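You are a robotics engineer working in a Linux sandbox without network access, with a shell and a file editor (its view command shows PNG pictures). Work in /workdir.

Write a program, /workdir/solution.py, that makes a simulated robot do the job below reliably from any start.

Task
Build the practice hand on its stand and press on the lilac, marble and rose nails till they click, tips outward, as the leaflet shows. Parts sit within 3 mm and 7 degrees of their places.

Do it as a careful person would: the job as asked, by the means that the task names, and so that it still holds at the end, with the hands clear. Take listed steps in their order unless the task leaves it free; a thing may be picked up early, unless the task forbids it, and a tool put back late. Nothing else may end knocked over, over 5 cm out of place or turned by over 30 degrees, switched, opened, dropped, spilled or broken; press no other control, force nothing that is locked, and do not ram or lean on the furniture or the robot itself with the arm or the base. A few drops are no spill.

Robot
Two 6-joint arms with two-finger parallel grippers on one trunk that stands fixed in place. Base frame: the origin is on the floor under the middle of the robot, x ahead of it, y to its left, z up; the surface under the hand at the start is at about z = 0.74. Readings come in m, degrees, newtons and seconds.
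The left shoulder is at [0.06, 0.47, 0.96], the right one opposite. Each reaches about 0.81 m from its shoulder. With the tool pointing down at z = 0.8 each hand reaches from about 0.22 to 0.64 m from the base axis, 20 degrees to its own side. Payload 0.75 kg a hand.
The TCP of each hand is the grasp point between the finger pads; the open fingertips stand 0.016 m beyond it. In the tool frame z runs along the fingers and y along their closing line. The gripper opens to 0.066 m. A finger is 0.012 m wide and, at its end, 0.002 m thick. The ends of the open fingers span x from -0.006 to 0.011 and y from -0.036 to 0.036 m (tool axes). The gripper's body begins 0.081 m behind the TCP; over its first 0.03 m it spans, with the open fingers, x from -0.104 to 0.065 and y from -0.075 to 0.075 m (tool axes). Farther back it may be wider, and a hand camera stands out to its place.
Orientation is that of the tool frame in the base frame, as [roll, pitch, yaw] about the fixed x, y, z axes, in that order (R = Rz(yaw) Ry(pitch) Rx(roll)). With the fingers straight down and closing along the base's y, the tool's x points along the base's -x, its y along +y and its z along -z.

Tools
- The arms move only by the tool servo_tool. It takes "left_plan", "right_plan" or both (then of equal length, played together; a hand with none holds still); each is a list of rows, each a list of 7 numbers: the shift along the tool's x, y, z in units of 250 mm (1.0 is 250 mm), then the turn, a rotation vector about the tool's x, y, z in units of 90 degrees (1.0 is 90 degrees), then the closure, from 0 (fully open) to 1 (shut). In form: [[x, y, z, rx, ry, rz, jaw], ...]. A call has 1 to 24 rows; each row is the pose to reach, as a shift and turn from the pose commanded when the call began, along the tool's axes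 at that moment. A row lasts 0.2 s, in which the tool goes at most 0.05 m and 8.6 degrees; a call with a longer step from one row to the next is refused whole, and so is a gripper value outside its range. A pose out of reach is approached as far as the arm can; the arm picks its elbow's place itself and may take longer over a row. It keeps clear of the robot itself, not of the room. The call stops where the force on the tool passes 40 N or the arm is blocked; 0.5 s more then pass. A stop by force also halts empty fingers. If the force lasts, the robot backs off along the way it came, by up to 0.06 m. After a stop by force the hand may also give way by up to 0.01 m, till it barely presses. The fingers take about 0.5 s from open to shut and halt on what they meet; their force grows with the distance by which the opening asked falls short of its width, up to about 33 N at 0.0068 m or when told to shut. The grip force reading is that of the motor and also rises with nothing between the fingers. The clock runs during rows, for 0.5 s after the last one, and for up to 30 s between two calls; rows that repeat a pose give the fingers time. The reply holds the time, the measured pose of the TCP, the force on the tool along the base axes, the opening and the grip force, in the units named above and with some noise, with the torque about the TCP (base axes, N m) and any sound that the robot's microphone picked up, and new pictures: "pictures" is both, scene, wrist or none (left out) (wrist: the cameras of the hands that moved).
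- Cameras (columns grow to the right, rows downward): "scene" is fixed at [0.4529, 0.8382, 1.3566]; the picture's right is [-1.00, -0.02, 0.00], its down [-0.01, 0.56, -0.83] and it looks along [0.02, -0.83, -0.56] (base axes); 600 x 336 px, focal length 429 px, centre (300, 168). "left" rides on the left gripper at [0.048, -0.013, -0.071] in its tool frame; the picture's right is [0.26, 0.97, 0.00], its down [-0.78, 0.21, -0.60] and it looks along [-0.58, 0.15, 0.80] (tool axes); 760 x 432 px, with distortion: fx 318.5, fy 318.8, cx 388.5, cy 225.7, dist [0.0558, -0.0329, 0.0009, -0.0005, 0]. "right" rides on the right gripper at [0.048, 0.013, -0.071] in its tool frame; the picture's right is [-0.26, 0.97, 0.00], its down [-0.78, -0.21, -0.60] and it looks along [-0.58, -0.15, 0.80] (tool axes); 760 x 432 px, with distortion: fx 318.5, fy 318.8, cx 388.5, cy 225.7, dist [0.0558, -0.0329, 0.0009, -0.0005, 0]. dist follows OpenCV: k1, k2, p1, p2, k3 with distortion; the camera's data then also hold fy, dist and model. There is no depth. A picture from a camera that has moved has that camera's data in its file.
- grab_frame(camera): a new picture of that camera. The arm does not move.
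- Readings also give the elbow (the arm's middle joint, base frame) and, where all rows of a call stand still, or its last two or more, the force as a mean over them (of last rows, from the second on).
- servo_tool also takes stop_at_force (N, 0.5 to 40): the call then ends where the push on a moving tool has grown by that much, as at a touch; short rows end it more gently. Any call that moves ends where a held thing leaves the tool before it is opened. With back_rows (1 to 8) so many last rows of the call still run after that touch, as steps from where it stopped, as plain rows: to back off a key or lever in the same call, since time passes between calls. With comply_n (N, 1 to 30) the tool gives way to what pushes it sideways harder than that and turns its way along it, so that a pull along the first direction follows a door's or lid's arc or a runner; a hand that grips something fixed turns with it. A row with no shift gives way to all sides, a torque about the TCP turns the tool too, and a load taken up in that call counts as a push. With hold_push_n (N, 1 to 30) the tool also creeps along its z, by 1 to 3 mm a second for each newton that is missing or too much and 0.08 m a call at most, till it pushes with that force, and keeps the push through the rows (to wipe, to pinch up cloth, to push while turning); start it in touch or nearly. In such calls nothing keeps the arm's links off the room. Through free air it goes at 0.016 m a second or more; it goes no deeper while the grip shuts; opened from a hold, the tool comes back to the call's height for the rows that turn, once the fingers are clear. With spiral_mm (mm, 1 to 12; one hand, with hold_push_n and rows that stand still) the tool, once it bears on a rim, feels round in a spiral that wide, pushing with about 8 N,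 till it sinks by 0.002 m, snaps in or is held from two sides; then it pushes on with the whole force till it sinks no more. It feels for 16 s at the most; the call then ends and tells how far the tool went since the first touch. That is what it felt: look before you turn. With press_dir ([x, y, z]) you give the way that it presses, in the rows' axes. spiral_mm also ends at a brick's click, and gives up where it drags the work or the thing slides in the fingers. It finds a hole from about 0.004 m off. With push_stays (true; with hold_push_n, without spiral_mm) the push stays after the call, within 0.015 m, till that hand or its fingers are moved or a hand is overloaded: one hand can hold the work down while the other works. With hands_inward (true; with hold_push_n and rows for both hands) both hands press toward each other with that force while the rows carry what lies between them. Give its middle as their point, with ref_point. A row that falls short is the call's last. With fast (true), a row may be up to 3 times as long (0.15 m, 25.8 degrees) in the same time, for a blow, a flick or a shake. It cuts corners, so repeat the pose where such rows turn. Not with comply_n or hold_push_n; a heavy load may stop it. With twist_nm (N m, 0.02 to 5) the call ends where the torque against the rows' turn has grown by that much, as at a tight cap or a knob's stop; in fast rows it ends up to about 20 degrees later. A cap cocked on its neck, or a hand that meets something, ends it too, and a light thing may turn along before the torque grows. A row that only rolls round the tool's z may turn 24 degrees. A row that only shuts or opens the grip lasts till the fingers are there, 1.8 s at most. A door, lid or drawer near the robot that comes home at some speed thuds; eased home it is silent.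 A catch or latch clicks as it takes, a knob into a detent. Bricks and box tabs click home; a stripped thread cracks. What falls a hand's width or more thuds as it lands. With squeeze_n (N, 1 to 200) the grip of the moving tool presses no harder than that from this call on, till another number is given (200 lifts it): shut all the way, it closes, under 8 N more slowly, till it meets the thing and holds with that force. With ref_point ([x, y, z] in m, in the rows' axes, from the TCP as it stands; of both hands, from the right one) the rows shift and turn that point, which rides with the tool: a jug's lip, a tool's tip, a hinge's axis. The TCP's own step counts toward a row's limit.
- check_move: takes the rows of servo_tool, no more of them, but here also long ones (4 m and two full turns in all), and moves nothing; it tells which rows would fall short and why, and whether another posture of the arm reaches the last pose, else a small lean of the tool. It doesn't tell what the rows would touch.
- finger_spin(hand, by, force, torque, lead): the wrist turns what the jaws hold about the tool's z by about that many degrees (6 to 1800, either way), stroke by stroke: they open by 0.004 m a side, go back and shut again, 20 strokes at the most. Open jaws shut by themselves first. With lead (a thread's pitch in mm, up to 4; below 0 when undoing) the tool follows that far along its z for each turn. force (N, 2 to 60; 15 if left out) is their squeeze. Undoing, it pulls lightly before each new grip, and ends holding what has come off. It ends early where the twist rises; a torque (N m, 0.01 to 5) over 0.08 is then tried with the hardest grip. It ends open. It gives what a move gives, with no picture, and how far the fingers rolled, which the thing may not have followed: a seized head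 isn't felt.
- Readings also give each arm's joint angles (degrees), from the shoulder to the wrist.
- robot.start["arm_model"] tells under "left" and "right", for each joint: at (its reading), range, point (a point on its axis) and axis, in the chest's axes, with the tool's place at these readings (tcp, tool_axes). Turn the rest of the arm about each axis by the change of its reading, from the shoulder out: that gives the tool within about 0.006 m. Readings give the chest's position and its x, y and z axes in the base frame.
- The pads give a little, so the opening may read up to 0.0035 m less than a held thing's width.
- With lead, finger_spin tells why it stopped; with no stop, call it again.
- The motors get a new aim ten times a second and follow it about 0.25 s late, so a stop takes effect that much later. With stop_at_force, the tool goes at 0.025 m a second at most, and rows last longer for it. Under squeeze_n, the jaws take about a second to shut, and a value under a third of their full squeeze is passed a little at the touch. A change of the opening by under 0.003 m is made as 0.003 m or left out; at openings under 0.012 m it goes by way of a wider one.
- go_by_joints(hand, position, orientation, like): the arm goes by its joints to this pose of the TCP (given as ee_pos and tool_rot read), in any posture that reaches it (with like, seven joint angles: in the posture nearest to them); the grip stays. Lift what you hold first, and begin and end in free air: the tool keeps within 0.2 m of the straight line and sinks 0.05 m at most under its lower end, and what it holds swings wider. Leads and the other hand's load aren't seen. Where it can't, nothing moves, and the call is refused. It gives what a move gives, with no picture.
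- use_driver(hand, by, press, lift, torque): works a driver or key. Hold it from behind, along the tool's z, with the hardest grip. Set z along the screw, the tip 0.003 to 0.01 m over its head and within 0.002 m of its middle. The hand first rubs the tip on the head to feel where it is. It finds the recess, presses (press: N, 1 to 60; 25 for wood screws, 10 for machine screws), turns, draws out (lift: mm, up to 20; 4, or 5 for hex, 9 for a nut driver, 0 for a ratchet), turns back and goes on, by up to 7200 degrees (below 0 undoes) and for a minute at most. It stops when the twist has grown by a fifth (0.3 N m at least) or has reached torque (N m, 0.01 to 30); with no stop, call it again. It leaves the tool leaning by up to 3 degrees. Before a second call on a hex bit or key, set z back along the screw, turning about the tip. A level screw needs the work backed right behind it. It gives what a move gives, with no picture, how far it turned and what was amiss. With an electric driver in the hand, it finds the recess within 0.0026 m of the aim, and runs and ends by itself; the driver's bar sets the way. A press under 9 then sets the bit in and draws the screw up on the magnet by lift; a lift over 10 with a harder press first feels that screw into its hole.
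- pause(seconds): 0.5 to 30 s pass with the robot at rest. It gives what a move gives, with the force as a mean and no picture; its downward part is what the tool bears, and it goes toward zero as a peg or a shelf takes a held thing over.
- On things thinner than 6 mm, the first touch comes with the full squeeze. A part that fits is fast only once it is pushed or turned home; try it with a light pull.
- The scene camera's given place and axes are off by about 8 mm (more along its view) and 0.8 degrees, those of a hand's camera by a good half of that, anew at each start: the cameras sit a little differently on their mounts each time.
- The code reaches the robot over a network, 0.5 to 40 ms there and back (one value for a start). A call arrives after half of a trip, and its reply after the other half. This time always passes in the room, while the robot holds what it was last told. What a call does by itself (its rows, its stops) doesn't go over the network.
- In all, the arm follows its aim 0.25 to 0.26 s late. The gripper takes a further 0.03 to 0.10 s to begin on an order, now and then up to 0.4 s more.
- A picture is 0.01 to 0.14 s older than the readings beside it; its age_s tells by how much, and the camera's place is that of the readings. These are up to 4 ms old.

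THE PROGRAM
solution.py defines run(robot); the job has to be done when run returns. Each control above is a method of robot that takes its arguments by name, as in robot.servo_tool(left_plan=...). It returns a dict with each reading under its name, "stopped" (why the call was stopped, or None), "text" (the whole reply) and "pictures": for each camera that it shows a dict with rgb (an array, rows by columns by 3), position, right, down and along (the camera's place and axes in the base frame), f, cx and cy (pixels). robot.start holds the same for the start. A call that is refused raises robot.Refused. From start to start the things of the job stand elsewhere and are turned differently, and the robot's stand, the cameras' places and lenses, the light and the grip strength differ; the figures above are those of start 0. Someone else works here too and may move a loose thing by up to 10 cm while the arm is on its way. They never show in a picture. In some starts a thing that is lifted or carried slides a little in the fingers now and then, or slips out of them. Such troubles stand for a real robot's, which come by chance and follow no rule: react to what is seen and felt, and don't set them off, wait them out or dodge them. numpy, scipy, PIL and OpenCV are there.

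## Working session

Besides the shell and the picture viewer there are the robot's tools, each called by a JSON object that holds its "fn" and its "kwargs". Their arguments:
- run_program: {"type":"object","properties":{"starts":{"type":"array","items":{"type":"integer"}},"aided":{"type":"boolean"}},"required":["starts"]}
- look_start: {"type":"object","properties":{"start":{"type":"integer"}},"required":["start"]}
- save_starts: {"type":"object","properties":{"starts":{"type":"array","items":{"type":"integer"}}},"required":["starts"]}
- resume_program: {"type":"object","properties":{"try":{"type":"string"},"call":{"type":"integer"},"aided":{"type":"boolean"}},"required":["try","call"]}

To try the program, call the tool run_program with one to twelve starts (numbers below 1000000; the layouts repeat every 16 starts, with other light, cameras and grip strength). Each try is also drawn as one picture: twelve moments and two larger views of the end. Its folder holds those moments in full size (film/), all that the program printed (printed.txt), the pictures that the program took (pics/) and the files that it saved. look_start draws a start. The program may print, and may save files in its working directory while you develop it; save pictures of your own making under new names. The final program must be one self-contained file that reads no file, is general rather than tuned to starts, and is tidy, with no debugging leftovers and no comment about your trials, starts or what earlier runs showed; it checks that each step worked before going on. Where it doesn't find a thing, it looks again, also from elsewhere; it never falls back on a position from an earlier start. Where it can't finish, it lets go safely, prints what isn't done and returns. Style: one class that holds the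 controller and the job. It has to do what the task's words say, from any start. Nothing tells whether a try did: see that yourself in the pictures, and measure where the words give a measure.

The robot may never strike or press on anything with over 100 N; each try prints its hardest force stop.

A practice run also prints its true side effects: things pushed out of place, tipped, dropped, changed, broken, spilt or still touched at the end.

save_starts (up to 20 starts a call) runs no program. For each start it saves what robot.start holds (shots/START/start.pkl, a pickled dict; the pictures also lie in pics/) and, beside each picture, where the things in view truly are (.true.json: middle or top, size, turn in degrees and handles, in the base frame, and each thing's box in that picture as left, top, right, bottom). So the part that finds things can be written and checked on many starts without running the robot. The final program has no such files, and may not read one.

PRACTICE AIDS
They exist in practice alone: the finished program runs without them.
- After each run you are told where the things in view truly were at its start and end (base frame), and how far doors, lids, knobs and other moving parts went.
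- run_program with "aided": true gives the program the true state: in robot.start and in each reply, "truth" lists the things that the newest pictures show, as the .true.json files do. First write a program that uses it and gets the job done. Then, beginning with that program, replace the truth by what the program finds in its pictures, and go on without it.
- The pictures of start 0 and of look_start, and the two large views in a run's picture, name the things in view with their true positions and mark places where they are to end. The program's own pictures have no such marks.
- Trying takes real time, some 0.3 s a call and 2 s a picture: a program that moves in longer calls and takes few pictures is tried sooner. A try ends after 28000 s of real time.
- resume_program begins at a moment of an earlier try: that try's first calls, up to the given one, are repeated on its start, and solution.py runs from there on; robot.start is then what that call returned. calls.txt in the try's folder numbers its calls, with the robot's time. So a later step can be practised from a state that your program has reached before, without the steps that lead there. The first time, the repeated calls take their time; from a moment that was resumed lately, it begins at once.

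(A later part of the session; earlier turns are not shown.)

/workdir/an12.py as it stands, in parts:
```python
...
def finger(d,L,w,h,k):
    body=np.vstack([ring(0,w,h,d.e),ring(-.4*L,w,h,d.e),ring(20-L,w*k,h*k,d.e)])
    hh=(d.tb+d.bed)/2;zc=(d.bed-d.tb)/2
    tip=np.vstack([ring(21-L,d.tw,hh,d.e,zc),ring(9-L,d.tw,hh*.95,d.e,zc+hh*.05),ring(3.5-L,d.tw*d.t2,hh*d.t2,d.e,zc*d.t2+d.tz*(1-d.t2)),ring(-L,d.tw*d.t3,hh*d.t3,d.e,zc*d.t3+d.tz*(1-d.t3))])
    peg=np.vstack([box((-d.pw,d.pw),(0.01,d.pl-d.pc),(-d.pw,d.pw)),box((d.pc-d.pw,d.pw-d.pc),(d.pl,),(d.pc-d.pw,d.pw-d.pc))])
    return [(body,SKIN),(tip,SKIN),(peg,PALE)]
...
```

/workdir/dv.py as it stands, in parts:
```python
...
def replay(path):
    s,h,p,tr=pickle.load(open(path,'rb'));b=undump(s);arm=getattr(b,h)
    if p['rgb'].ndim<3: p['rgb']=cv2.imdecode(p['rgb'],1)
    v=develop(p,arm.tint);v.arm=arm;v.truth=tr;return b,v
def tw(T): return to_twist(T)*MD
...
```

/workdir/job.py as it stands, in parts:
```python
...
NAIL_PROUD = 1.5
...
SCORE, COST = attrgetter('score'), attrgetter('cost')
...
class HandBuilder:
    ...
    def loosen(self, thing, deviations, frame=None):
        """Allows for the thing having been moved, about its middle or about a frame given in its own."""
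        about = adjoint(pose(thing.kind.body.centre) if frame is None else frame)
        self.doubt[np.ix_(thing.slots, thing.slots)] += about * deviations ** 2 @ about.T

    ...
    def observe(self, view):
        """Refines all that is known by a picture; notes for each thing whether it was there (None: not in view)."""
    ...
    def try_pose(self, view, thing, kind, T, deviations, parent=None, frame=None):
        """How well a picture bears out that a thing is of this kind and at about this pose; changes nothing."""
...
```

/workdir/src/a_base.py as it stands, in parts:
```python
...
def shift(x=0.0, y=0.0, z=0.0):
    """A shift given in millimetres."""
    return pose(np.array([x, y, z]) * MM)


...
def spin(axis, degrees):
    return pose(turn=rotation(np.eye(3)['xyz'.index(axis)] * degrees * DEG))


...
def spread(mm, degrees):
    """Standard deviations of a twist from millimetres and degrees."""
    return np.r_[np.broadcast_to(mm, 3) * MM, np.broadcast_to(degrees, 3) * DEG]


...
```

```bash
cd /workdir && cat src/f_plan.py
```

```text
    # ------------------------------------------------------------ planning

    def other(self, arm):
        return self.left if arm is self.right else self.right

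    def room(self, points, obstacles):
        """Least distance (mm) of points from the obstacles."""
        least = 0.1
        for body, T in obstacles:
            near = points[norm(points - apply(T, body.centre), axis=1) < body.radius + 0.02]
            if len(near):
                least = min(least, distance_to(body, apply(inv(T), near)))
        return least / MM

    def jaw_room(self, tool, width, obstacles):
        """The room for jaws so wide, which may come down on a board."""
        jaws = apply(tool, jaw_points(width))
        return self.room(jaws, [(body, T) for body, T in obstacles if BOARD not in body.tones or body.centre[2] > jaws[:, 2].min()])

    def obstacles(self, but=None):
        """Body and pose of all known things, but for one and what is on it."""
        ignored = [but, *self.family(but)] if but else []
        return self.fixtures + [(POST_WITH_NAIL if self.on_post(thing) else thing.kind.body, self.where(thing))
                                for thing in self.known() if not any(thing is one for one in ignored)]

    def stretch(self, arm, wrists):
        """How awkward places of the wrist are to reach."""
        reach = norm(wrists - arm.points[1], axis=-1)
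        return np.where((reach > REACH) | (reach < 0.2), np.inf, (np.maximum(reach - 0.54, 0) / 0.02) ** 2)

    def strain(self, arm, tool, width, obstacles, own=(), depth=0):
        """How awkward a tool pose is, with jaws so wide and a command so deep; infinite if out of reach or blocked."""
        stretch = self.stretch(arm, apply(tool, WRIST))
        if np.isinf(stretch):
            return np.inf
        housing, jaw_room = apply(tool, HOUSING), self.jaw_room(tool, width, obstacles)
        housing_room = min(self.room(housing, [*obstacles, *own]), (housing[:, 2].min() - TABLE) / MM - 4)
        q = self.joints_for(arm, tool) if housing_room > 2 and jaw_room > -1.5 else None
        platform_room = -1 if q is None else (apply(above(self.chain(arm, q)[0], -depth), HOUSING)[:, ::2] - PLATFORM).max(1).min() / MM
        if platform_room < 0:
            return np.inf
        into_leaflet = housing[:, 0] - max(0.55 if self.leaflet is None else self.leaflet[0], tool[0, 3] + 0.02) - 0.4 * (housing[:, 2] - TABLE)
        margins = np.minimum(q - arm.limits[:, 0], arm.limits[:, 1] - q) / DEG
        lacks = np.r_[(20 - housing_room) / 6, 2 - jaw_room, (16 - platform_room) / 6, into_leaflet.max() / 0.01,
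                      (20 - margins) / 10, (30 - q[4] / DEG) / 10]
        return stretch + np.sum(np.maximum(lacks, 0) ** 2)

    def strains(self, thing, grips, T):
        """The strain for each arm and grip on a thing at a pose."""
        obstacles, body, width = self.obstacles(thing), thing.kind.body, min(thing.kind.width + 6, 66)
        return np.array([[self.strain(arm, T @ grip.T, width, obstacles, [(body, T)]) for grip in grips] for arm in self.arms])

    def cheapest(self, costs, grips):
        k, g = np.unravel_index(costs.argmin(), costs.shape)
        return Bag(cost=costs[k, g], arm=self.arms[k], grip=grips[g], hold=grips[g].T, put=None, then=None)

    def seat_of(self, step):
        """Where a part belongs, also before what it goes on is there."""
        return (self.where(step.on.thing) if step.on.done else self.seat_of(step.on)) @ step.seat

    def fitting_costs(self, step, thing):
        """For each arm and grip, how awkward it is to fit the part with it."""
        seat, grips = self.seat_of(step), thing.kind.grips
        costs = np.array([np.inf if grip.askew else grip.cost + grip.crowding for grip in grips]) + self.strains(thing, grips, seat)
        wrists = np.array([apply(seat @ shift(*step.fit.way[0]) @ grip.T, WRIST) for grip in grips])
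        return np.where([np.isinf(self.stretch(arm, wrists)) for arm in self.arms], np.inf, costs)

    def taking_costs(self, thing, grips, side=np.eye(4)):
        """For each arm and grip, how awkward it is to take a thing with it; grips that this step has used before cost more."""
        uses = [[self.used[arm.name, id(grip)] for grip in grips] for arm in self.arms]
        return self.strains(thing, grips, self.where(thing) @ side) + 3 * np.array(uses)

    def plan(self, step, thing):
        """The arm and grip to take a part with; put is where the tool sets it down if that grip cannot fit it."""
        T, grips, give = self.where(thing), thing.kind.grips, self.fitting_costs(step, thing)
        again = give + (thing.kind.group == 'nail') * slant_costs(grips)
        if thing.kind.group in END_GRIPS and T[2, 2] < 0.6:
            return self.plan_turnover(thing, give)
        if thing.kind.group == 'nail' and T[2, 2] < 0:
            return self.plan_flip(thing, again)
        take = self.taking_costs(thing, grips) + self.lies_flat(thing) * slant_costs(grips)
        best = self.cheapest(take + give, grips)
        if self.engaged(step, thing):
            best.hold = shift(z=2 * (thing.kind.group == 'nail')) @ best.hold
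        elif best.cost > RELAY_COST + 3:
            best = min(best, self.plan_relay(thing, (grips, take + [grip.cost for grip in grips]), (grips, again)), key=COST)
        return best

    def plan_turnover(self, thing, give):
        """For a part that has rolled over: one hand takes it by its end and offers it to the other in the air."""
        T, grips, ends = self.where(thing), thing.kind.grips, END_GRIPS[thing.kind.group]
        side = turned(thing.kind.body, spin('y', -90 * round(np.arctan2(-T[2, 0], T[2, 2]) / (90 * DEG))))
        take = self.taking_costs(thing, ends, side) + [end.cost for end in ends]
        give = np.minimum(give, 2 * RELAY_COST) + [np.inf if grip.askew else grip.cost for grip in grips]
        firsts, seconds = np.array([side @ end.T @ TIP for end in ends]), np.array([grip.T @ TIP for grip in grips])
        angles = np.arccos(np.clip(firsts[:, :3, 2] @ seconds[:, :3, 2].T, -1, 1)) / DEG
        apart = (cdist(firsts[:, :3, 3], seconds[:, :3, 3]) > 0.023) & (np.abs(angles - 110) < 55)
        bounds = take[:, :, None] + give[::-1, None] + np.where(apart, ((angles - 90) / 12) ** 2, np.inf)
        best = Bag(cost=np.inf)
        for k, i, j in zip(*np.unravel_index(np.argsort(bounds, None)[:600], bounds.shape)):
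            if bounds[k, i, j] >= best.cost - 1:
                break
            arm, taker, hold = self.arms[k], self.arms[1 - k], side @ ends[i].T
            for air in self.meeting_poses(arm, firsts[i], seconds[j]):
                cost = bounds[k, i, j]
                for mm, width in (0, thing.kind.width + 6), (38, 66):
                    if cost < best.cost:
                        cost += self.strain(taker, air @ shift(z=mm) @ grips[j].T, width, [(OTHER_HAND, air @ hold)])
                if cost < best.cost:
                    cost += self.strain(arm, air @ hold, thing.kind.width, [])
                if cost < best.cost:
                    best = Bag(cost=cost, arm=arm, grip=ends[i], hold=hold, put=None, air=air,
                               then=Bag(arm=taker, grip=grips[j], hold=grips[j].T))
        return best

    def meeting_poses(self, arm, first, second):
        """Poses of a part at which this arm's fingertips and the other's, given in its frame, come to it from their own sides."""
        a, b = first[:3, 2], second[:3, 2]
        y, z = (b - a) * arm.side / norm(b - a), -(a + b) / norm(a + b)
        between = inv(pose((first + second)[:3, 3] / 2, np.c_[np.cross(y, z), y, z]))
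        return [pose((x, y, 0.89)) @ spin('z', yaw) @ between for x, y, yaw in product((0.32, 0.39), (-0.05, 0.05), (0, 30, -30))]

    def plan_flip(self, thing, give):
        """For a nail on its back: flips it over if it can well be taken for that, or else moves it to where it can."""
        grips, take = thing.kind.grips, self.taking_costs(thing, [FLIP_TAKE], ON_ITS_BACK)
        for margin in (0.03, 0.015) if take.min() < 15 else ():
            plan = self.plan_relay(thing, (FLIP_ENDS, take + [end.cost for end in FLIP_ENDS]), (grips, give), margin)
            if np.isfinite(plan.cost):
                plan.grip = FLIP_TAKE
                break
        else:
            take = self.taking_costs(thing, grips, ON_ITS_BACK) + [grip.cost for grip in grips] + slant_costs(grips) / 4
            plan = self.plan_relay(thing, (grips, take), ([FLIP_TAKE], np.zeros((2, 1))), 0.02)
        if np.isfinite(plan.cost):
            plan.hold = ON_ITS_BACK @ plan.grip.T
        return plan

    def free_places(self, thing, margin):
        """Poses at which a part would lie on a flat spot with so much empty room around it."""
        grid, body = 0.004, thing.kind.body
        xs, ys = np.arange(self.table_edge + 0.012, self.leaflet[0], grid), np.arange(-0.3, 0.4, grid)
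        floor = np.stack(np.broadcast_arrays(xs[:, None], ys, TABLE), -1)
        eye = np.array([0.4, 0, 20.0])
        others = [(own, inv(pose(eye)) @ T) for own, T in self.obstacles(thing)]
        heights = np.maximum((1 - first_met(others, floor.reshape(-1, 3) - eye)[0]) * (eye[2] - TABLE), 0).reshape(floor.shape[:2])
        heights = np.pad(heights, 1, constant_values=1)
        low, high = body.points.min(0) - margin, body.points.max(0) + margin
        footprint = box(np.linspace(low[0], high[0], 12), np.linspace(low[1], high[1], 16), (0,))
        places = []
        for x, y, yaw in product(xs[::4], ys[::6], range(0, 360, 30)):
            T = pose((x, y, TABLE)) @ spin('z', yaw) @ pose(-body.centre * (1, 1, 0))
            cells = np.clip(np.round((apply(T, footprint)[:, :2] - (xs[0], ys[0])) / grid).astype(int) + 1, 0, np.array(heights.shape) - 1)
            under = heights[cells[:, 0], cells[:, 1]]
            if under.max() < 0.012 and np.ptp(under) < 0.0015:
                places.append(above(T, (under.max() - body.points[:, 2].min()) / MM))
        return np.array(places).reshape(-1, 4, 4)

    def plan_relay(self, thing, first, second, margin=0.012):
        """Finds a place to set a part down with one of the first grips and take it with one of the second.

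        Each comes as the grips and their costs for either arm.
        """
        places, obstacles, width = self.free_places(thing, margin), self.obstacles(thing), min(thing.kind.width + 10, 66)
        legs = []
        for grips, costs in first, second:
            wrists = np.einsum('pij,gj->pgi', places[:, :3, :3], [apply(grip.T, WRIST) for grip in grips]) + places[:, None, :3, 3]
            rough = np.stack([self.stretch(arm, wrists) for arm in self.arms], 1) + costs
            legs.append((rough.reshape(len(places), costs.size), costs, grips))
        best = Bag(cost=np.inf)
        detour = 3 * norm(places[:, :3, 3] - self.where(thing)[:3, 3], axis=1)
        bounds = RELAY_COST + detour + sum(rough.min(1) for rough, _, _ in legs)
        for p in np.argsort(bounds)[:300]:
            if bounds[p] >= best.cost - 1:
                break
            choices = []
            for rough, costs, grips in legs:
                options = [np.unravel_index(i, costs.shape) for i in np.argsort(rough[p])[:4]]
                choices.append(min((costs[k, g] + self.strain(self.arms[k], places[p] @ grips[g].T, width, obstacles), k, g) for k, g in options))
            cost, k, g = choices[0]
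            cost += choices[1][0] + detour[p] + RELAY_COST
            if cost < best.cost:
                grip = first[0][g]
                best = Bag(cost=cost, arm=self.arms[k], grip=grip, hold=grip.T, put=places[p] @ grip.T, then=None)
        return best

    def plan_hold(self, arm, finger, busy):
        """A pose in which shut jaws hold the palm down near a finger, clear of the other hand at its poses."""
        palm = self.steps['palm'].thing
        T, obstacles = self.where(palm), self.obstacles(palm) + self.family_shapes(palm) + [(OTHER_HAND, tool) for tool in busy]
        costs = [hold.cost + norm((hold.T @ TIP - finger.T)[:2, 3]) / 0.015 for hold in PALM_HOLDS]
        bounds = costs + self.stretch(arm, np.array([apply(T @ hold.T, WRIST) for hold in PALM_HOLDS]))
        best = Bag(cost=np.inf)
        for k in np.argsort(bounds):
            if bounds[k] >= best.cost - 1:
                break
            cost = 0
            for mm in (0, 30):
                if cost < best.cost:
                    tool = above(T @ PALM_HOLDS[k].T, mm)
                    cost = max(cost, costs[k] + self.strain(arm, tool, 0, obstacles, [(PALM.body, T)], PRESS_DEPTH))
            if cost < best.cost:
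                best = Bag(cost=cost, T=PALM_HOLDS[k].T)
        return best

    def plan_press(self, nail):
        """The arm and the turn of its tool to press a nail with, and where the other hand holds the palm."""
        T, options = self.where(nail), []
        for arm, press in product(self.arms, NAIL_PRESSES):
            tool = self.pressing_pose(nail, T @ press.T)
            change = norm(to_twist(inv(self.tool(arm)) @ tool) / spread(200, 30))
            cost = press.cost + press.crowding + min(change, 2) + 3 * self.used[arm.name, id(press)]
            options.append(Bag(cost=cost + self.strain(arm, tool, 0, self.obstacles(nail.parent), depth=PRESS_DEPTH), arm=arm, press=press, tool=tool))
        best = Bag(cost=np.inf)
        for option in sorted(options, key=COST)[:20]:
            if option.cost + 6 < best.cost:
                option.hold = self.plan_hold(self.other(option.arm), nail.parent, [above(option.tool, mm) for mm in (0, 20)])
                option.cost += option.hold.cost
                best = min(best, option, key=COST)
        return best

    def pressing_pose(self, nail, turn):
        """The pose, turned like this, in which shut jaws touch a nail's top."""
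        return pose(apply(self.where(nail), NAIL_TOP) - turn[:3, :3] @ lowest_corner(turn), turn[:3, :3])

    def family_shapes(self, thing):
        return [(member.kind.body, self.where(member)) for member in self.family(thing)]

    def best_stand_shift(self):
        """How far to pull the stand so that the arms reach the work on it, the palm's seat with the arm that can fetch the palm."""
        T, obstacles, palm = self.where(self.stand), self.obstacles(self.stand), self.steps['palm']
        take = self.taking_costs(self.find(PALM)[0], PALM.grips)
        take = np.minimum(take, np.minimum(take.min(1, keepdims=True), RELAY_COST) + RELAY_COST)
        jobs = [(step, step.kind.grips, take * 2 if step is palm else 0) for step in self.work() if not step.done]
        jobs += [(palm, PALM_HOLDS, np.array(barred)) for barred in ([[0], [np.inf]], [[np.inf], [0]])]
        jobs = [(np.array([apply(self.seat_of(step) @ grip.T, WRIST) for grip in grips]),
                 np.array([np.inf if grip.askew else grip.cost for grip in grips]) + extra) for step, grips, extra in jobs]
        plate = apply(T, box(np.linspace(-90, 90, 19), np.linspace(-100, 100, 21), (3,)) * MM)

        def cost(move):
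            effort = sum(min(60, np.min([self.stretch(arm, wrists + move) for arm in self.arms] + costs)) for wrists, costs in jobs)
            overlap = max(0, -min(self.room(plate + move * share, obstacles) for share in (0.3, 0.6, 1)))
            strip = ((plate + move)[:, 0].min() - self.table_edge) / MM
            return effort + 3 * overlap + max(0, -strip) + np.clip(80 - strip, 0, 40) / 2 + (3 + norm(move) / 0.012) * move.any()

        return min((np.array([x, y, 0]) * MM for x in range(0, -181, -15) for y in (0, 10, -10, 20, -20, 35, -35, 50, -50)), key=cost)

    def vantage(self, arm, target, distance, yaw):
        """A pose from which the camera looks down at the target, at about this heading, or None."""
        best = np.inf, None
        for turn, pitch in product((0, 25, -25, 50, -50), (-20, -5, 10, 25)):
            T = self.aim_camera(arm, spin('z', yaw + turn) @ spin('y', -pitch) @ DOWN, target, distance)
            cost = (turn / 40) ** 2 + ((pitch + 15) / 25) ** 2
            if cost < best[0]:
                best = min(best, (cost + self.strain(arm, T, 66, []), T), key=lambda option: option[0])
        return best[1]

    def low_vantage(self, thing):
        """The arm and a pose from which its camera sees a thing closely and from low down."""
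        options = []
        for arm, yaw, lean in product(self.arms, range(0, 360, 30), (42, 30, 18)):
            T = self.aim_camera(arm, spin('z', yaw) @ spin('y', -lean) @ DOWN, self.middle(thing), 0.12)
            T = above(T, max(0, TABLE + 0.025 - apply(T, jaw_points(66))[:, 2].min()) / MM)
            options.append(Bag(cost=self.strain(arm, T, 66, self.obstacles()) + (42 - lean) / 3, arm=arm, tool=T))
        return min(options, key=COST)

    def aim_camera(self, arm, turn, target, distance):
        """The pose with this turn from which the camera shows the target clear of the jaws."""
        sight = np.array([-0.42, 0.1 * arm.side, 0.9])
        return pose(target - turn[:3, :3] @ (sight / norm(sight) * distance + arm.mount[:3, 3]), turn[:3, :3])
```

```bash
cd /workdir && cat dv.py && cat lg.py && cat src/b3_kinds.py && ls runs | tail -15
```

```text
"""Dev helpers on top of job.py"""
import os;os.environ.setdefault('OPENBLAS_NUM_THREADS','1')
import sys,pickle,time,glob,json,re
sys.path.insert(0,'/workdir')
from job import *
import job
np.set_printoptions(precision=1,suppress=True,linewidth=170)
MD=np.array([1000]*3+[57.3]*3)
NAMES={'stand':'hand stand','cradle bar':'purple cradle bar','palm':'practice palm','long finger':'long practice finger','medium finger':'medium practice finger','short finger':'short practice finger','thumb':'practice thumb'}
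def truth_of(s):
    T={}
    for f in glob.glob(f'/workdir/shots/{s%16}/pics/*.true.json'):
        for t in json.load(open(f))['things']: T[t['name']+str(t['centre'])]=t
    return list(T.values())
def compare(b,truth):
    o=[]
    for t in b.things:
        if t.T is None: o.append(t.kind.name+' LOST');continue
        T=b.where(t);c=apply(T,t.kind.body.centre);c_=[x for x in truth if x['name']==NAMES.get(t.kind.name,t.kind.name)]
        if not c_: continue
        x=min(c_,key=lambda x:norm(c-x['centre']));d=(c-x['centre'])*1e3;per=180 if t.kind.group=='board' else 360
        o.append('%s %.0f,%.0f,%.0f|%.0f|t%.0f/%d'%(t.kind.name[:6],*d,(heading(T)-x['yaw']+per/2)%per-per/2,np.degrees(np.arccos(T[2,2])),x['tilt']))
    return '  '.join(o)
def overlay(b,view,sc=1,crop=None,gap=2.5,tag=''):
    cam=b.trace_camera(view.arm)[0];scene=b.scene(cam,b.known())
    im=np.clip(view.rgb,0,255).astype(np.uint8);x0,y0,x1,y1=crop or (0,0,760,432)
    im=cv2.warpAffine(im,np.array([[1/sc,0,x0+.5/sc-.5],[0,1/sc,y0+.5/sc-.5]]),(int((x1-x0)*sc),int((y1-y0)*sc)),flags=cv2.INTER_CUBIC|cv2.WARP_INVERSE_MAP)
    jaws=b.jaws_in(cam,JAWS,[view.arm])
    for k,(body,T) in enumerate(scene[4:]+jaws):
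        n=len(scene)-4;r=outline(view,body,T,scene if k<n else jaws,gap/min(sc,1.5)*1.3)
        col=(0,255,255) if k>=n else (0,255,0) if getattr(b.known()[k],'seen',None) is not False else (255,0,0)
        for q in np.round((r.pixels-[x0,y0]+.5)*sc-.5).astype(int):
            if 0<=q[0]<im.shape[1] and 0<=q[1]<im.shape[0]: im[q[1]:q[1]+1+(sc>2),q[0]:q[0]+1+(sc>2)]=col
    im=np.ascontiguousarray(im[::-1,::-1]);cv2.putText(im,tag,(3,12),0,.45,(255,255,0),1,cv2.LINE_AA);return im
def grid(ims,n,fn='/workdir/v/a.png'):
    ims=list(ims)
    while len(ims)%n: ims.append(np.zeros_like(ims[0]))
    cv2.imwrite(fn,np.vstack([np.hstack(ims[i:i+n]) for i in range(0,len(ims),n)])[...,::-1])
def hits(b): return ' '.join('%s:%.2f/%.1f'%(t.kind.name[:4],t.hit,t.shown) for t in b.known() if getattr(t,'seen',None) is not None)
class Tap:
    limit=1400
    """Counts calls, keeps pictures."""
    def __init__(s,robot,n=0): s.r=robot;s.start=robot.start;s.Refused=robot.Refused;s.n=n;s.say=print
    def __getattr__(s,name):
        f=getattr(s.r,name)
        def g(**k):
            s.n+=1
            if s.n>s.limit: raise SystemExit('call limit')
            r=f(**k);extra=[l for l in r['text'].split('\n') if not re.match(r'(t:|(left|right)_[a-z_ ]+:|(left|right) joints allow|chest|truth|picture|stops so far: \d+, the hardest at \d+ N$|taken)',l)]
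            if extra: getattr(s,'say')('   >>',' | '.join(extra)[:200])
            return r
        return g
import io,traceback
SHARED=list({id(k):k for k in KINDS}.values())+list(FITS.values())
class Pk(pickle.Pickler):
    def persistent_id(s,o): return next((i for i,k in enumerate(SHARED) if k is o),None) if isinstance(o,Bag) else None
class Un(pickle.Unpickler):
    def persistent_load(s,i): return SHARED[i] if i<len(SHARED) else None
def dump(b):
    f=io.BytesIO();Pk(f).dump({k:v for k,v in b.__dict__.items() if k not in('robot','reply') and not callable(v)});return f.getvalue()
def undump(s,robot=None):
    b=HandBuilder.__new__(HandBuilder);b.__dict__.update(Un(io.BytesIO(s)).load());b.robot=robot;b.__dict__.setdefault('used',Counter())
    for name,kind,on,seat in STEPS: b.steps[name].seat=seat
    return b
def save(b,name,quiet=False):
    pickle.dump((b.robot.n,dump(b)),open(name+'.ck','wb'))
    if not quiet: print('checkpoint',name,b.robot.n)
def load(robot,path):
    n,s=pickle.load(open(glob.glob('/workdir/runs/'+path.replace('/','*/')+'.ck')[0],'rb'));b=undump(s,Tap(robot,n));b.reply=robot.start;return watch(b)
def watch(b):
    """Saves the state before each picture, for replay, and logs the main moves."""
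    snap=b.snap
    def snap2(arm):
        v=snap(arm);v.n=b.robot.n;p=dict(b.reply['pictures'][arm.name]);p['rgb']=cv2.imencode('.png',p['rgb'])[1];pickle.dump((dump(b),arm.name,p,b.reply.get('truth')),open('s%04d.pkl'%v.n,'wb'));return v
    b.snap=snap2;log=open('log.txt','w');t0=time.time()
    def say(*a): print('%4d %4.0fs'%(b.robot.n,time.time()-t0),*a,file=log,flush=True)
    b.say=b.robot.say=say
    send=b.send;calls=open('forces.pkl','wb')
    def send2(arm,aims,**k):
        a0,q0=arm.aim,arm.q
        try: return send(arm,aims,**k)
        finally:
            r=b.reply;pickle.dump(dict(n=b.robot.n,arm=arm.name,a0=a0,q0=q0,aims=aims,q=arm.q,f=r[arm.name+'_ft_force'],t=r[arm.name+'_torque'],w=arm.width,tool=b.tool(arm),stopped=r['stopped'],who=[f.name for f in traceback.extract_stack() if f.filename.endswith('job.py')]),calls);calls.flush()
    b.send=send2
    def wrap(name,before=None,after=None):
        f=getattr(b,name)
        def g(*a,**k):
            if before: before(*a,**k)
            try: r=f(*a,**k)
            except Setback as e:
                if not hasattr(e,'told'): e.told=1;say('  !! in',name,e)
                raise
            if after: after(r,*a,**k)
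            return r
        setattr(b,name,g)
    def mis():
        st=getattr(b,'now',None);t=st and next((a.load for a in b.arms if a.load),st.thing)
        return ' | off %s'%b.misfit(b.steps[st.name],t) if t and t.T is not None and b.stand.T is not None and st.on and t.kind is st.kind and norm(b.misfit(st,t)[:3])<60 else ''
    def start(st):
        if not st.failures: save(b,st.name.replace(' ','_'),True)
        b.now=st;say('== '+st.name,'failures',st.failures)
    wrap('install',start,lambda r,st:say('== DONE',st.name,b.misfit(st,st.thing)))
    wrap('look',after=lambda r,arm:say('  look',arm.name[0],hits(b),mis()))
    wrap('grasp',lambda t,p:say('grasp',t.kind.name,p.arm.name,'cost %.0f'%getattr(p,'cost',0),'lean %.0f'%np.degrees(np.arccos(-(b.where(t)@p.hold)[2,2])),'at',b.where(t)[:3,3]*1e3,'relay' if getattr(p,'put',None) is not None else ''),lambda r,t,p:say('  width',p.arm.width,tw(p.hold@t.T)))
    wrap('put_down',lambda a,T:say('put_down',(T@TIP)[:3,3]*1e3))
    wrap('align',after=lambda r,*a:say('  aligned',mis()))
    wrap('press',after=lambda r,arm,g,p,f:say('  press',arm.name[0],(apply(b.tool(arm),p)-apply(g,p))*1e3,np.array(b.reply[arm.name+'_ft_force'])))
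    for n in('recover','review','hold_palm','let_go','set_aside','present','press_on','pass_over'): wrap(n,lambda *a,n=n,**k:say(n))
    wrap('slide_in',lambda st,a:st.failures or save(b,st.name.replace(' ','_')+'_held',True));wrap('lay_on',lambda st,a:st.failures or save(b,st.name.replace(' ','_')+'_held',True))
    wrap('identify',lambda t:say('identify',t.kind.name),lambda r,t:say('  is',t.kind.name,t.T is not None));wrap('check',lambda *a:say('== check'),lambda r,*a:[say('   ',st.name,st.done and b.misfit(st,st.thing)) for st in b.work()]);wrap('fetch');wrap('best_stand_shift',after=lambda r:say('shift',r*1e3))
    wrap('survey',after=lambda r:(save(b,'survey',True),say('edge %.3f'%b.table_edge,compare(b,truth_of(int(os.getcwd().split('start')[1]))))))
    return b
import os
def replay(path):
    s,h,p,tr=pickle.load(open(path,'rb'));b=undump(s);arm=getattr(b,h)
    if p['rgb'].ndim<3: p['rgb']=cv2.imdecode(p['rgb'],1)
    v=develop(p,arm.tint);v.arm=arm;v.truth=tr;return b,v
def tw(T): return to_twist(T)*MD
def sd(b,A): return np.sqrt(np.diag(A@b.doubt@A.T))*MD
def get(b,kind,k=0): return [t for t in b.things if t.kind is kind][k]
def forces(run):
    f=open(glob.glob('/workdir/runs/'+run+'*')[0]+'/forces.pkl','rb');o=[]
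    while True:
        try: o.append(Bag(**pickle.load(f)))
        except Exception: return o
def from_picture(robot,run,n):
    """State at a picture of an earlier run."""
    s,h,p,tr=pickle.load(open(glob.glob('/workdir/runs/%s*'%run)[0]+'/s%04d.pkl'%n,'rb'));b=undump(s,Tap(robot,n));b.reply=robot.start;return watch(b)
def told(b,*names):
    tr=b.reply.get('truth') or []
    return ' '.join('%s %s y%.0f t%.0f;'%(t['name'][:6],np.array(t['centre'])*1e3,t['yaw'],t['tilt']) for t in tr if any(n in t['name'] for n in names))
_undump=undump
def undump(s,robot=None):
    b=_undump(s,robot)
    if 'fixtures' not in b.__dict__: b.fixtures=[(x,np.eye(4)) for x in b.boards]
    return b

_undump2=undump
def undump(s,robot=None):
    b=_undump2(s,robot)
    for t in b.things:
        if not hasattr(t,'trust'): t.trust=t.best_hit
    return b
import sys,glob,re
# lg.py RUN [start] [from] [to] : brief log;  'all' shows looks in full
a=[x for x in sys.argv[1:] if x not in('all','mid')];full='all' in sys.argv;mid='mid' in sys.argv
for d in sorted(glob.glob('/workdir/runs/%s*'%a[0])):
    print('#####',d.split('/')[-1]);lo,hi=(int(a[1]),int(a[2])) if len(a)>2 else (0,99999)
    last=None
    for l in open(d+'/log.txt'):
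        l=l.rstrip()
        try: n=int(l[:4])
        except: continue
        if not lo<=n<=hi: continue
        if 'out of reach, appr' in l:
            if last is not None and n-last<45: last=n;continue
            last=n;l=l[:11]+'>> '+l.split('>>')[1].split()[0]+' '+l.split('(row')[1][:80]
        if full: print(l[:260])
        elif mid:
            if '  press ' not in l: print(re.sub(r'look (.) .*?( \| off|$)',r'look \1\2',l)[:150])
        elif re.search(r'!!|>>|shift|set_aside|SLIDE|NUDGE|pass_over',l) and 'heard: snap' not in l: print(l[:130])
    if len(a)<3:
        L=open(d+'/log.txt').read().splitlines();print(L[-1][:60]);print(open(d+'/printed.txt').read().splitlines()[-1][:150])
# ---------------------------------------------------------------- the things

def turned(body, turn):
    """A turn about the middle of a body."""
    return pose(body.centre) @ turn @ pose(-body.centre)


def kind_of(name, body, tones, grid, yaw_step, likeness, lies, doubt, variants=(), **more):
    """lies: height of the origin over the table (mm), first the likeliest; variants: turns that look much alike."""
    return Bag(name=name, body=body, tones=tones, grid=grid, yaw_step=yaw_step, likeness=likeness, lies=lies, doubt=doubt,
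               variants=[turned(body, turn) for turn in variants], **more)


def finger_kind(name, length, half_width, half_height):
    return kind_of(name, finger_shape(length, half_width, half_height), ((SKIN, 0.75), (PALE, 0.25)), 2, 6, 0.45,
                   half_height + np.array([3, 0, 6]), spread((8, 8, 4), (6, 6, 6)),
                   [spin('y', roll) for roll in (90, -90, 180)], group='finger', length=length, width=2 * half_width + 0.5)


def nail_kind(name, tone):
    return kind_of(name, nail_shape(tone), ((tone, 1),), 1.5, 15, 0.55, [18, 0, 6], spread((6, 6, 9), (4, 4, 12)),
                   [spin('z', 180)], group='nail', width=14.2)


FLAT = spread((12, 12, 0.2), (0.1, 0.1, 5))
STAND = kind_of('stand', stand_shape(), ((WHITE, 1),), 4, 5, 0.4, [0], FLAT, [spin('z', a) for a in (90, 180, 270)], group='stand', width=36)
CRADLE = kind_of('cradle bar', cradle_shape(), ((PURPLE, 1),), 3, 5, 0.5, [4, 0, 6], spread((8, 8, 4), (7, 5, 6)),
                 [spin('z', 180)], group='cradle', width=23.5)
PALM = kind_of('palm', palm_shape(), ((SKIN, 1),), 3, 10, 0.5, [5, 0, 6], spread((8, 8, 3), (3, 3, 9)),
               [spin('z', a) for a in range(30, 360, 30)], group='palm', width=53.5)
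LONG = finger_kind('long finger', 84.25, 8.05, 8)
MEDIUM = finger_kind('medium finger', 74.15, 8.05, 8)
SHORT = finger_kind('short finger', 58.15, 7.33, 8)
THUMB = finger_kind('thumb', 56.2, 9.58, 8.95)
MARBLE, LILAC, ROSY = nail_kind('marble nail', PALE), nail_kind('lilac nail', PURPLE), nail_kind('rose nail', ROSE)
ON_ITS_BACK = turned(ROSY.body, spin('x', -6) @ DOWN)
POST = shape((box((-4, 4), (-8, 8), (-12, 0)), GREY))
POST_WITH_NAIL = shape((box((-9, 9), (-15, 15), (-12, 6)), GREY))
KINDS = STAND, CRADLE, PALM, LONG, MEDIUM, MEDIUM, SHORT, THUMB, MARBLE, MARBLE, LILAC, LILAC, ROSY


def kinds_like(kind):
    return list({other.name: other for other in KINDS if other.group == kind.group}.values())
067_start97
067_start99
072_start97
073_start1000
073_start108
073_start111
073_start2026
073_start2051
073_start2058
073_start2059
073_start2072
073_start96
073_start97
073_start98
073_start99
```

```bash
cd /workdir && grep -n "def stand_shape" -A16 src/b1_shapes.py && python3 lg.py 073_start98 0 400 mid | tail -40
```

```text
44:def stand_shape():
45-    post = [(58 + 6.2 * np.cos(a), -6.5 + 6.2 * np.sin(a)) for a in np.arange(12) * np.pi / 6]
46-    return shape((peg(0, 0, 90, 100, 8.1, 10, 1.8), WHITE), (box((-90, 90), (-100, 100), (0, 8.1)), HIDDEN),
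47-                 (peg(-10, 26.6, 23.9, 38.9, 10, 24, 1.8), WHITE), (prism(post, 10, 27), WHITE),
48-                 (peg(-10, 21, 7, 18, 24, 38, 2, 3.3), GREY), *[(peg(x, -70.2, 4, 4, 10, 17.8, 1.6, 2.4), GREY) for x in (-40, 20)])
49-
50-
51-def cradle_shape():
52-    def arc(radii, angles):
53-        return [(r * np.sin(a * DEG), 120 - r * np.cos(a * DEG)) for r in radii for a in angles]
54-
55-    joints = np.linspace(-29.45, 29.45, 9)
56-    return shape(*[(prism(arc((114.2, 137.7), joints[k:k + 2]), 0.9, 17.2), PURPLE) for k in range(8)],
57-                 *[(prism(arc((116, 136), (a - 0.7, a + 0.7)), 16, 20), PURPLE) for a in (-27.8, -14, 0, 14, 27.8)])
58-
59-
60-def palm_shape():
 102  372s   look l
 102  372s == palm failures 6
 104  378s   look l
 104  381s shift [-135.   35.    0.]
 104  384s   !! in fetch the palm cannot be gripped as it lies
 104  384s recover
 104  384s review
 106  389s   look l
 106  389s == palm failures 7
 108  396s   look l
 108  400s shift [-135.   35.    0.]
 108  404s   !! in fetch the palm cannot be gripped as it lies
 108  404s recover
 108  404s review
 110  410s   look l
 110  410s == palm failures 8
 112  417s   look l
 112  419s shift [-135.   35.    0.]
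 112  422s   !! in fetch the palm cannot be gripped as it lies
 112  422s recover
 112  422s review
 114  427s   look l
 114  427s == palm failures 9
 116  433s   look l
 116  436s shift [-135.   35.    0.]
 116  438s   !! in fetch the palm cannot be gripped as it lies
 116  438s recover
 116  438s review
 118  443s   look l
 118  443s == palm failures 10
 120  450s   look l
 120  453s shift [-135.   35.    0.]
 120  458s   !! in fetch the palm cannot be gripped as it lies
 120  458s recover
 120  458s review
 122  462s   look l
 122  462s == palm failures 11
 124  470s   look l
 124  472s shift [-135.   35.    0.]
 124  475s   !! in fetch the palm cannot be gripped as it lies
```

```bash
cd /workdir && python3 lg.py 073_start97 | head -30; python3 lg.py 073_start2059 | head -30; grep -n "== .* nail failures" runs/073_start97/log.txt runs/073_start2059/log.txt | cut -c1-90 | head -30
```

```text
##### 073_start97
  29  139s shift [0. 0. 0.]
  62  205s shift [0. 0. 0.]
 263  761s   !! in grasp the medium finger is not where it was
 695 1654s   !! in install the little nail does not sit in its place
 699 1662s   !! in grasp the lilac nail is not where it was
 788 1869s   look r thum:0.67/0.5 
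Not done: little nail, thumb nail
##### 073_start2059
  30  129s shift [-60.  20.   0.]
  91  223s shift [0. 0. 0.]
 478 1191s    >> stopped in row 5 (left hand): the held thing left the tool; the commanded pose is now the measured one
 478 1191s   !! in align the marble nail slipped out
 572 1427s   look r  
Not done: ring nail, index nail, little nail, thumb nail
runs/073_start97/log.txt:181: 401 1094s == middle nail failures 0
runs/073_start97/log.txt:210: 462 1230s == ring nail failures 0
runs/073_start97/log.txt:257: 563 1417s == index nail failures 0
runs/073_start97/log.txt:286: 627 1539s == little nail failures 0
runs/073_start97/log.txt:322: 697 1657s == little nail failures 1
runs/073_start97/log.txt:329: 701 1668s == little nail failures 2
runs/073_start2059/log.txt:159: 355  955s == middle nail failures 0
runs/073_start2059/log.txt:192: 414 1080s == ring nail failures 0
runs/073_start2059/log.txt:224: 482 1199s == ring nail failures 1
```

```bash
cd /workdir && python3 lg.py 073_start2059 455 500 all | cut -c1-200; python3 lg.py 073_start97 685 712 all | cut -c1-200; cat show.py
```

```text
##### 073_start2059
 457 1160s   look l stan:0.83/0.2 crad:0.71/0.3 long:0.75/0.3 marb:0.77/0.6 medi:0.83/0.2 medi:0.85/0.7 shor:0.72/0.2 thum:0.79/0.3 marb:0.88/1.0 lila:0.80/1.0 lila:0.87/1.0 rose:0.87/1.0
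 459 1163s   look l stan:0.85/0.1 crad:0.64/0.2 long:0.81/0.5 marb:0.84/0.6 medi:0.82/0.5 marb:0.87/1.0 lila:0.81/1.0 lila:0.87/1.0 rose:0.88/1.0
 463 1168s   look l crad:0.62/0.1 long:0.72/0.3 marb:0.75/0.2 medi:0.81/0.2 marb:0.87/1.0
 464 1169s   press l [0.7 0.8 5.1] [ 2.2 -3.6  0.2]
 465 1170s   press l [-0.5  1.5  4.4] [ 0.5 -0.1  2.5]
 466 1171s   press l [-0.8  1.4  2.3] [-4.2  7.3  3.3]
 467 1173s   press l [-0.9  1.3  2.1] [-0.9  0.1 10.6]
 470 1175s   width 12.6 [-0.   1.4 -2.5  0.4 -0.  -0. ]
 470 1175s present
 472 1179s   look l crad:0.59/0.1 long:0.75/0.3 marb:0.63/0.5 medi:0.80/0.4 marb:0.84/0.6
 474 1184s   look l stan:0.83/0.2 crad:0.70/0.3 palm:0.80/0.2 long:0.81/0.3 marb:0.85/0.8 medi:0.74/0.5 medi:0.83/0.3 marb:0.81/0.3  | off [-1.8 -4.5 19.  -0.3  0.4 -0.5]
 476 1187s   look l stan:0.84/0.2 crad:0.68/0.3 palm:0.83/0.2 long:0.82/0.3 marb:0.84/0.8 medi:0.76/0.4 medi:0.83/0.3 marb:0.77/0.3  | off [-0.9 -1.4 11.8  0.3  0.3  0.2]
 478 1191s    >> stopped in row 5 (left hand): the held thing left the tool; the commanded pose is now the measured one
 478 1191s   !! in align the marble nail slipped out
 478 1191s recover
 479 1193s review
 482 1199s   look l stan:0.85/0.6 crad:0.58/0.6 palm:0.84/0.7 long:0.84/0.6 marb:0.86/0.9 medi:0.80/0.7 medi:0.60/0.8 shor:0.86/0.7 thum:0.79/0.6
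 482 1199s == ring nail failures 1
 484 1205s   look l stan:0.86/0.5 crad:0.60/0.5 palm:0.80/0.7 long:0.80/0.6 marb:0.84/0.8 medi:0.85/0.6 medi:0.57/0.7 shor:0.84/0.7 thum:0.79/0.4 lila:0.88/0.5
 486 1213s   look l stan:0.87/0.7 crad:0.62/0.6 palm:0.83/0.1 long:0.82/0.7 marb:0.88/0.9 medi:0.80/0.8 medi:0.67/0.7 shor:0.85/0.6 thum:0.76/0.6 lila:0.88/1.0 rose:0.88/1.0
 488 1219s   look l stan:0.77/0.3 crad:0.66/0.5 palm:0.80/0.3 long:0.83/0.6 marb:0.88/1.0 medi:0.86/0.8 medi:0.59/0.7 shor:0.86/0.7 thum:0.67/0.4
 490 1224s   look l stan:0.87/0.8 crad:0.50/0.6 palm:0.80/0.7 long:0.70/0.6 marb:0.85/0.7 medi:0.81/0.7 medi:0.65/0.8 shor:0.84/0.7 thum:0.71/0.7
 492 1229s   look l stan:0.87/0.8 crad:0.63/0.6 palm:0.83/0.7 long:0.85/0.6 marb:0.83/0.3 medi:0.86/0.8 medi:0.65/0.8 shor:0.86/0.8 thum:0.79/0.6 lila:0.88/0.5
 494 1235s   look l stan:0.88/0.2 crad:0.61/0.2 palm:0.86/0.3 shor:0.86/0.7
 496 1240s   look l stan:0.88/0.3 crad:0.54/0.5 palm:0.75/0.1 long:0.72/0.4 medi:0.73/0.5 medi:0.86/0.5 shor:0.86/0.7 thum:0.80/0.5
 499 1248s   look r stan:0.82/0.2 palm:0.78/0.2 thum:0.70/0.6 lila:0.88/1.0 lila:0.87/1.0
##### 073_start97
 685 1639s   look l stan:0.85/0.2 crad:0.62/0.4 palm:0.80/0.3 long:0.75/0.5 marb:0.85/0.5 medi:0.58/0.5 lila:0.83/1.0 medi:0.83/0.4 marb:0.86/0.6 shor:0.46/0.2 lila:0.60/0.3  | off [ 1.8 -0.6 14.   0.
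 686 1641s   aligned  | off [ 0.1 -1.5  3.6 -0.4  0.2 -0.2]
 687 1643s   look l stan:0.84/0.1 crad:0.64/0.3 palm:0.83/0.4 long:0.74/0.5 marb:0.85/0.7 medi:0.57/0.3 lila:0.84/0.7 medi:0.84/0.3 marb:0.86/0.8 shor:0.61/0.2 lila:0.74/0.4  | off [-0.1 -1.5  3.6 -0.
 687 1643s let_go
 693 1650s   look l stan:0.86/0.5 crad:0.65/0.4 palm:0.81/0.6 long:0.84/0.4 marb:0.84/0.5 medi:0.78/0.2 lila:0.83/0.9 medi:0.83/0.6 marb:0.86/0.6 shor:0.71/0.5 lila:0.82/0.7  | off [-0.1 -5.3  1.3 -0.
 693 1650s review
 695 1654s   look l stan:0.86/0.6 crad:0.68/0.5 palm:0.84/0.5 long:0.85/0.6 marb:0.88/0.9 medi:0.79/0.7 lila:0.84/0.6 medi:0.74/0.6 marb:0.85/0.8 shor:0.74/0.6 lila:0.84/0.7 thum:0.78/0.7  | off [-0.1
 695 1654s   !! in install the little nail does not sit in its place
 695 1654s recover
 695 1654s review
 697 1657s   look l stan:0.86/0.6 crad:0.67/0.5 palm:0.82/0.5 long:0.84/0.7 marb:0.88/0.9 medi:0.78/0.7 lila:0.81/0.6 medi:0.74/0.7 marb:0.82/0.8 shor:0.75/0.6 lila:0.82/0.7 thum:0.78/0.7  | off [-0. 
 697 1657s == little nail failures 1
 697 1658s grasp lilac nail left cost 2 lean 24 at [403.2 111.4 777.5]
 699 1662s   look l stan:0.82/0.5 crad:0.73/0.5 palm:0.84/0.6 long:0.82/0.3 marb:0.86/0.5 medi:0.76/0.1 lila:0.87/0.5 medi:0.81/0.6 marb:0.88/0.7 shor:0.51/0.4 lila:0.67/0.4
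 699 1662s   !! in grasp the lilac nail is not where it was
 699 1662s recover
 699 1662s review
 701 1668s   look l stan:0.86/0.6 crad:0.63/0.5 palm:0.84/0.5 long:0.84/0.7 marb:0.88/0.9 medi:0.81/0.7 lila:0.79/0.6 medi:0.73/0.7 marb:0.83/0.8 shor:0.70/0.6 thum:0.76/0.7
 701 1668s == little nail failures 2
 703 1673s   look l stan:0.88/0.6 crad:0.64/0.4 palm:0.85/0.6 long:0.80/0.6 marb:0.87/0.9 medi:0.51/0.2 lila:0.86/0.7 medi:0.69/0.7 marb:0.85/0.6 shor:0.53/0.8
 705 1677s   look l stan:0.83/0.5 crad:0.62/0.5 palm:0.82/0.3 long:0.73/0.6 marb:0.88/0.9 medi:0.61/0.7 lila:0.78/1.0 medi:0.73/0.7 marb:0.87/0.8 shor:0.58/0.8 thum:0.79/0.6 rose:0.88/1.0
 707 1684s   look l stan:0.72/0.3 crad:0.60/0.4 palm:0.76/0.3 long:0.79/0.7 marb:0.87/0.6 medi:0.55/0.3 medi:0.78/0.7 marb:0.85/1.0 shor:0.54/0.8
 709 1689s   look l stan:0.86/0.8 crad:0.61/0.6 palm:0.81/0.7 long:0.83/0.6 marb:0.86/0.8 medi:0.73/0.6 lila:0.83/0.9 medi:0.81/0.6 marb:0.68/0.7 shor:0.61/0.8 thum:0.78/0.7 rose:0.88/0.5
 711 1696s   look l stan:0.85/0.8 crad:0.46/0.6 palm:0.80/0.7 long:0.80/0.6 marb:0.87/0.6 medi:0.70/0.6 lila:0.83/0.9 medi:0.69/0.6 shor:0.61/0.8 thum:0.72/0.7
from dv import *
# show.py run scale cols crop|- n...   overlays after observing
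run=glob.glob('/workdir/runs/'+sys.argv[1]+'*')[0];sc=float(sys.argv[2]);crop=None if sys.argv[4]=='-' else tuple(map(int,sys.argv[4].split(',')));ims=[]
F=sorted(glob.glob(run+'/s*.pkl'));num=lambda f:int(f[-8:-4]);raw='raw' in sys.argv;sel=[]
for a in sys.argv[5:]:
    if a=='raw': continue
    x,_,y=a.partition('-');sel+=[f for f in F if int(x)<=num(f)<=int(y or x)]
for f in sel:
    b,v=replay(f)
    if raw:
        for t in b.things: t.T=None
    else: v.arm.load and b.follow_load(v);b.observe(v);print(num(f),hits(b))
    ims.append(overlay(b,v,sc,crop,tag=str(num(f))))
grid(ims,int(sys.argv[3]))
```

```bash
cd /workdir && cat > an102.py <<'E'
from dv import *
# score of a nail tried on a finger: run, step name, pictures
def score(b,v,name):
    step=b.steps[name];finger=step.on.thing
    nail=next((t for t in b.things if t.kind is step.kind and t.T is None),None) or next(t for t in b.things if t.kind is step.kind and t.parent is None)
    nail.T=None
    b.loosen(finger,spread((0.1,4,0.1),(0.1,0.3,1.5)),shift(y=8))
    b.observe(v)
    if finger.seen is None: return None
    play=spread((2,3,1),(3,3,10))
    tr=[b.try_pose(v,nail,nail.kind,step.seat@shift(z=NAIL_PROUD)@spin('z',yaw),play,finger) for yaw in range(0,360,30)]
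    best=max(tr,key=SCORE)
    return '%.2f sh%.1f %s fin %.2f/%.1f'%(best.score,best.shown,tw(inv(step.seat)@best.fitted),finger.hit,finger.shown)
run=glob.glob('/workdir/runs/'+sys.argv[1]+'*')[0];lo,hi=int(sys.argv[3]),int(sys.argv[4])
for f in sorted(glob.glob(run+'/s*.pkl')):
    n=int(f[-8:-4])
    if lo<=n<=hi:
        for name in sys.argv[2].split(','):
            b,v=replay(f);r=score(b,v,name+' nail')
            if r: print(n,name,r)
E
(python3 an102.py 073_start2059 ring,index,little,thumb 482 492 > /tmp/o1 &  python3 an102.py 073_start97 little,thumb 701 711 > /tmp/o2; wait); cat /tmp/o1 /tmp/o2
```

```text
482 ring 0.81 sh0.8 [ 0.3 -1.   1.4  0.4  0.  -0. ] fin 0.61/0.8
482 index 0.00 sh0.5 [   0.     0.     1.5    0.    -0.  -120. ] fin 0.80/0.7
482 little 0.20 sh0.5 [ 0.7  1.8  1.7  0.2  0.3 82.9] fin 0.86/0.7
482 thumb 0.00 sh1.0 [  -0.    -0.     1.5    0.    -0.  -150. ] fin 0.79/0.6
484 ring 0.83 sh0.5 [-0.3 -0.6  1.3  0.3  0.1 -5.7] fin 0.57/0.7
484 index 0.00 sh0.5 [-0.  -0.   1.5 -0.  -0.  90. ] fin 0.85/0.6
484 little 0.22 sh0.8 [ 1.2  0.8  1.4  0.  -0.1 56.9] fin 0.84/0.7
484 thumb 0.00 sh0.0 [0.  0.  1.5 0.  0.  0. ] fin 0.81/0.4
486 ring 0.88 sh0.8 [ 0.5 -2.6  1.5 -0.1 -0.1 -0.7] fin 0.70/0.7
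486 index 0.00 sh1.0 [-0.  -0.   1.5  0.   0.  30. ] fin 0.80/0.8
486 little 0.23 sh0.5 [-0.2  0.7  1.6  0.1  0.3 83.7] fin 0.86/0.6
486 thumb 0.00 sh1.0 [ 0.   0.   1.5  0.   0.  30. ] fin 0.78/0.6
488 ring 0.81 sh0.9 [-0.2  0.9  1.6 -0.1  0.   1.2] fin 0.59/0.7
488 index 0.00 sh0.7 [  -0.     0.     1.5    0.    -0.  -120. ] fin 0.86/0.8
488 little 0.02 sh0.9 [-0.5 -1.   1.5  0.   0.1 64.1] fin 0.85/0.7
488 thumb 0.00 sh0.1 [ 0.  -0.   1.5  0.   0.  -0. ] fin 0.67/0.4
490 ring 0.78 sh0.6 [-1.2  0.3  1.5 -0.2 -1.   0.1] fin 0.63/0.7
490 index 0.01 sh0.9 [ -1.   -0.1   1.5   0.1   0.  122. ] fin 0.83/0.7
490 little 0.23 sh0.7 [ 3.5  1.1  1.2 -1.  -1.  62.3] fin 0.85/0.7
490 thumb 0.00 sh1.0 [-0.   0.   1.5  0.   0.  60. ] fin 0.73/0.7
492 ring 0.77 sh0.7 [-0.4 -0.6  1.8 -0.1 -0.6  2.9] fin 0.63/0.8
492 index 0.00 sh0.9 [ -0.   -0.    1.5  -0.   -0.  -60. ] fin 0.86/0.8
492 little 0.07 sh0.9 [ 0.2  0.9  1.5  0.1 -0.1 29.8] fin 0.86/0.8
492 thumb 0.00 sh0.4 [-0.  -0.   1.5 -0.  -0.   0. ] fin 0.81/0.6
701 little 0.84 sh0.7 [-0.1 -1.2  1.4  0.7  0.1  0.7] fin 0.58/0.8
701 thumb 0.00 sh1.0 [ 0.   0.   1.5 -0.   0.  30. ] fin 0.76/0.7
703 little 0.83 sh0.9 [-0.6 -0.8  1.3  0.6 -0.6  3.5] fin 0.56/0.9
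705 little 0.84 sh0.8 [ 0.6 -0.3  1.  -1.   0.5 -1.5] fin 0.62/0.9
705 thumb 0.00 sh1.0 [   0.     0.     1.5   -0.     0.  -120. ] fin 0.79/0.6
707 little 0.79 sh1.0 [-0.6 -1.   1.3 -0.2  0.  -1. ] fin 0.62/0.8
709 little 0.74 sh0.9 [-0.9 -0.8  1.7 -0.1 -1.3  7.3] fin 0.65/0.9
709 thumb 0.00 sh0.8 [-0.   0.   1.5  0.   0.  -0. ] fin 0.78/0.7
711 little 0.77 sh0.9 [-1.3 -0.6  1.7 -0.8 -0.6 12.3] fin 0.63/0.9
711 thumb 0.00 sh1.0 [-0.   0.   1.5  0.  -0.   0. ] fin 0.72/0.7
```

```bash
cd /workdir && (python3 an102.py 073_start2059 ring 355 440 > /tmp/o1 &  python3 an102.py 073_start97 middle,ring 401 430 > /tmp/o2; wait); cut -c1-24 /tmp/o1 /tmp/o2 | paste - - - -
```

```text
355 ring 0.00 sh0.1 [-0.	369 ring 0.00 sh0.7 [   	371 ring 0.00 sh0.9 [ 0.	373 ring 0.02 sh1.0 [-0.
374 ring 0.03 sh0.9 [-1.	380 ring 0.00 sh0.8 [  0	383 ring 0.00 sh0.9 [0. 	397 ring 0.00 sh0.7 [ -0
401 middle 0.00 sh0.0 [0	401 ring 0.00 sh0.1 [-0.	403 middle 0.00 sh0.3 [0	415 middle 0.04 sh0.3 [-
415 ring 0.02 sh0.7 [  2	417 middle 0.86 sh0.3 [ 	417 ring 0.01 sh0.7 [ -0	422 middle 0.86 sh0.4 [ 
422 ring 0.00 sh0.6 [ -0	428 middle 0.81 sh0.3 [ 	428 ring 0.02 sh0.7 [  1	
```

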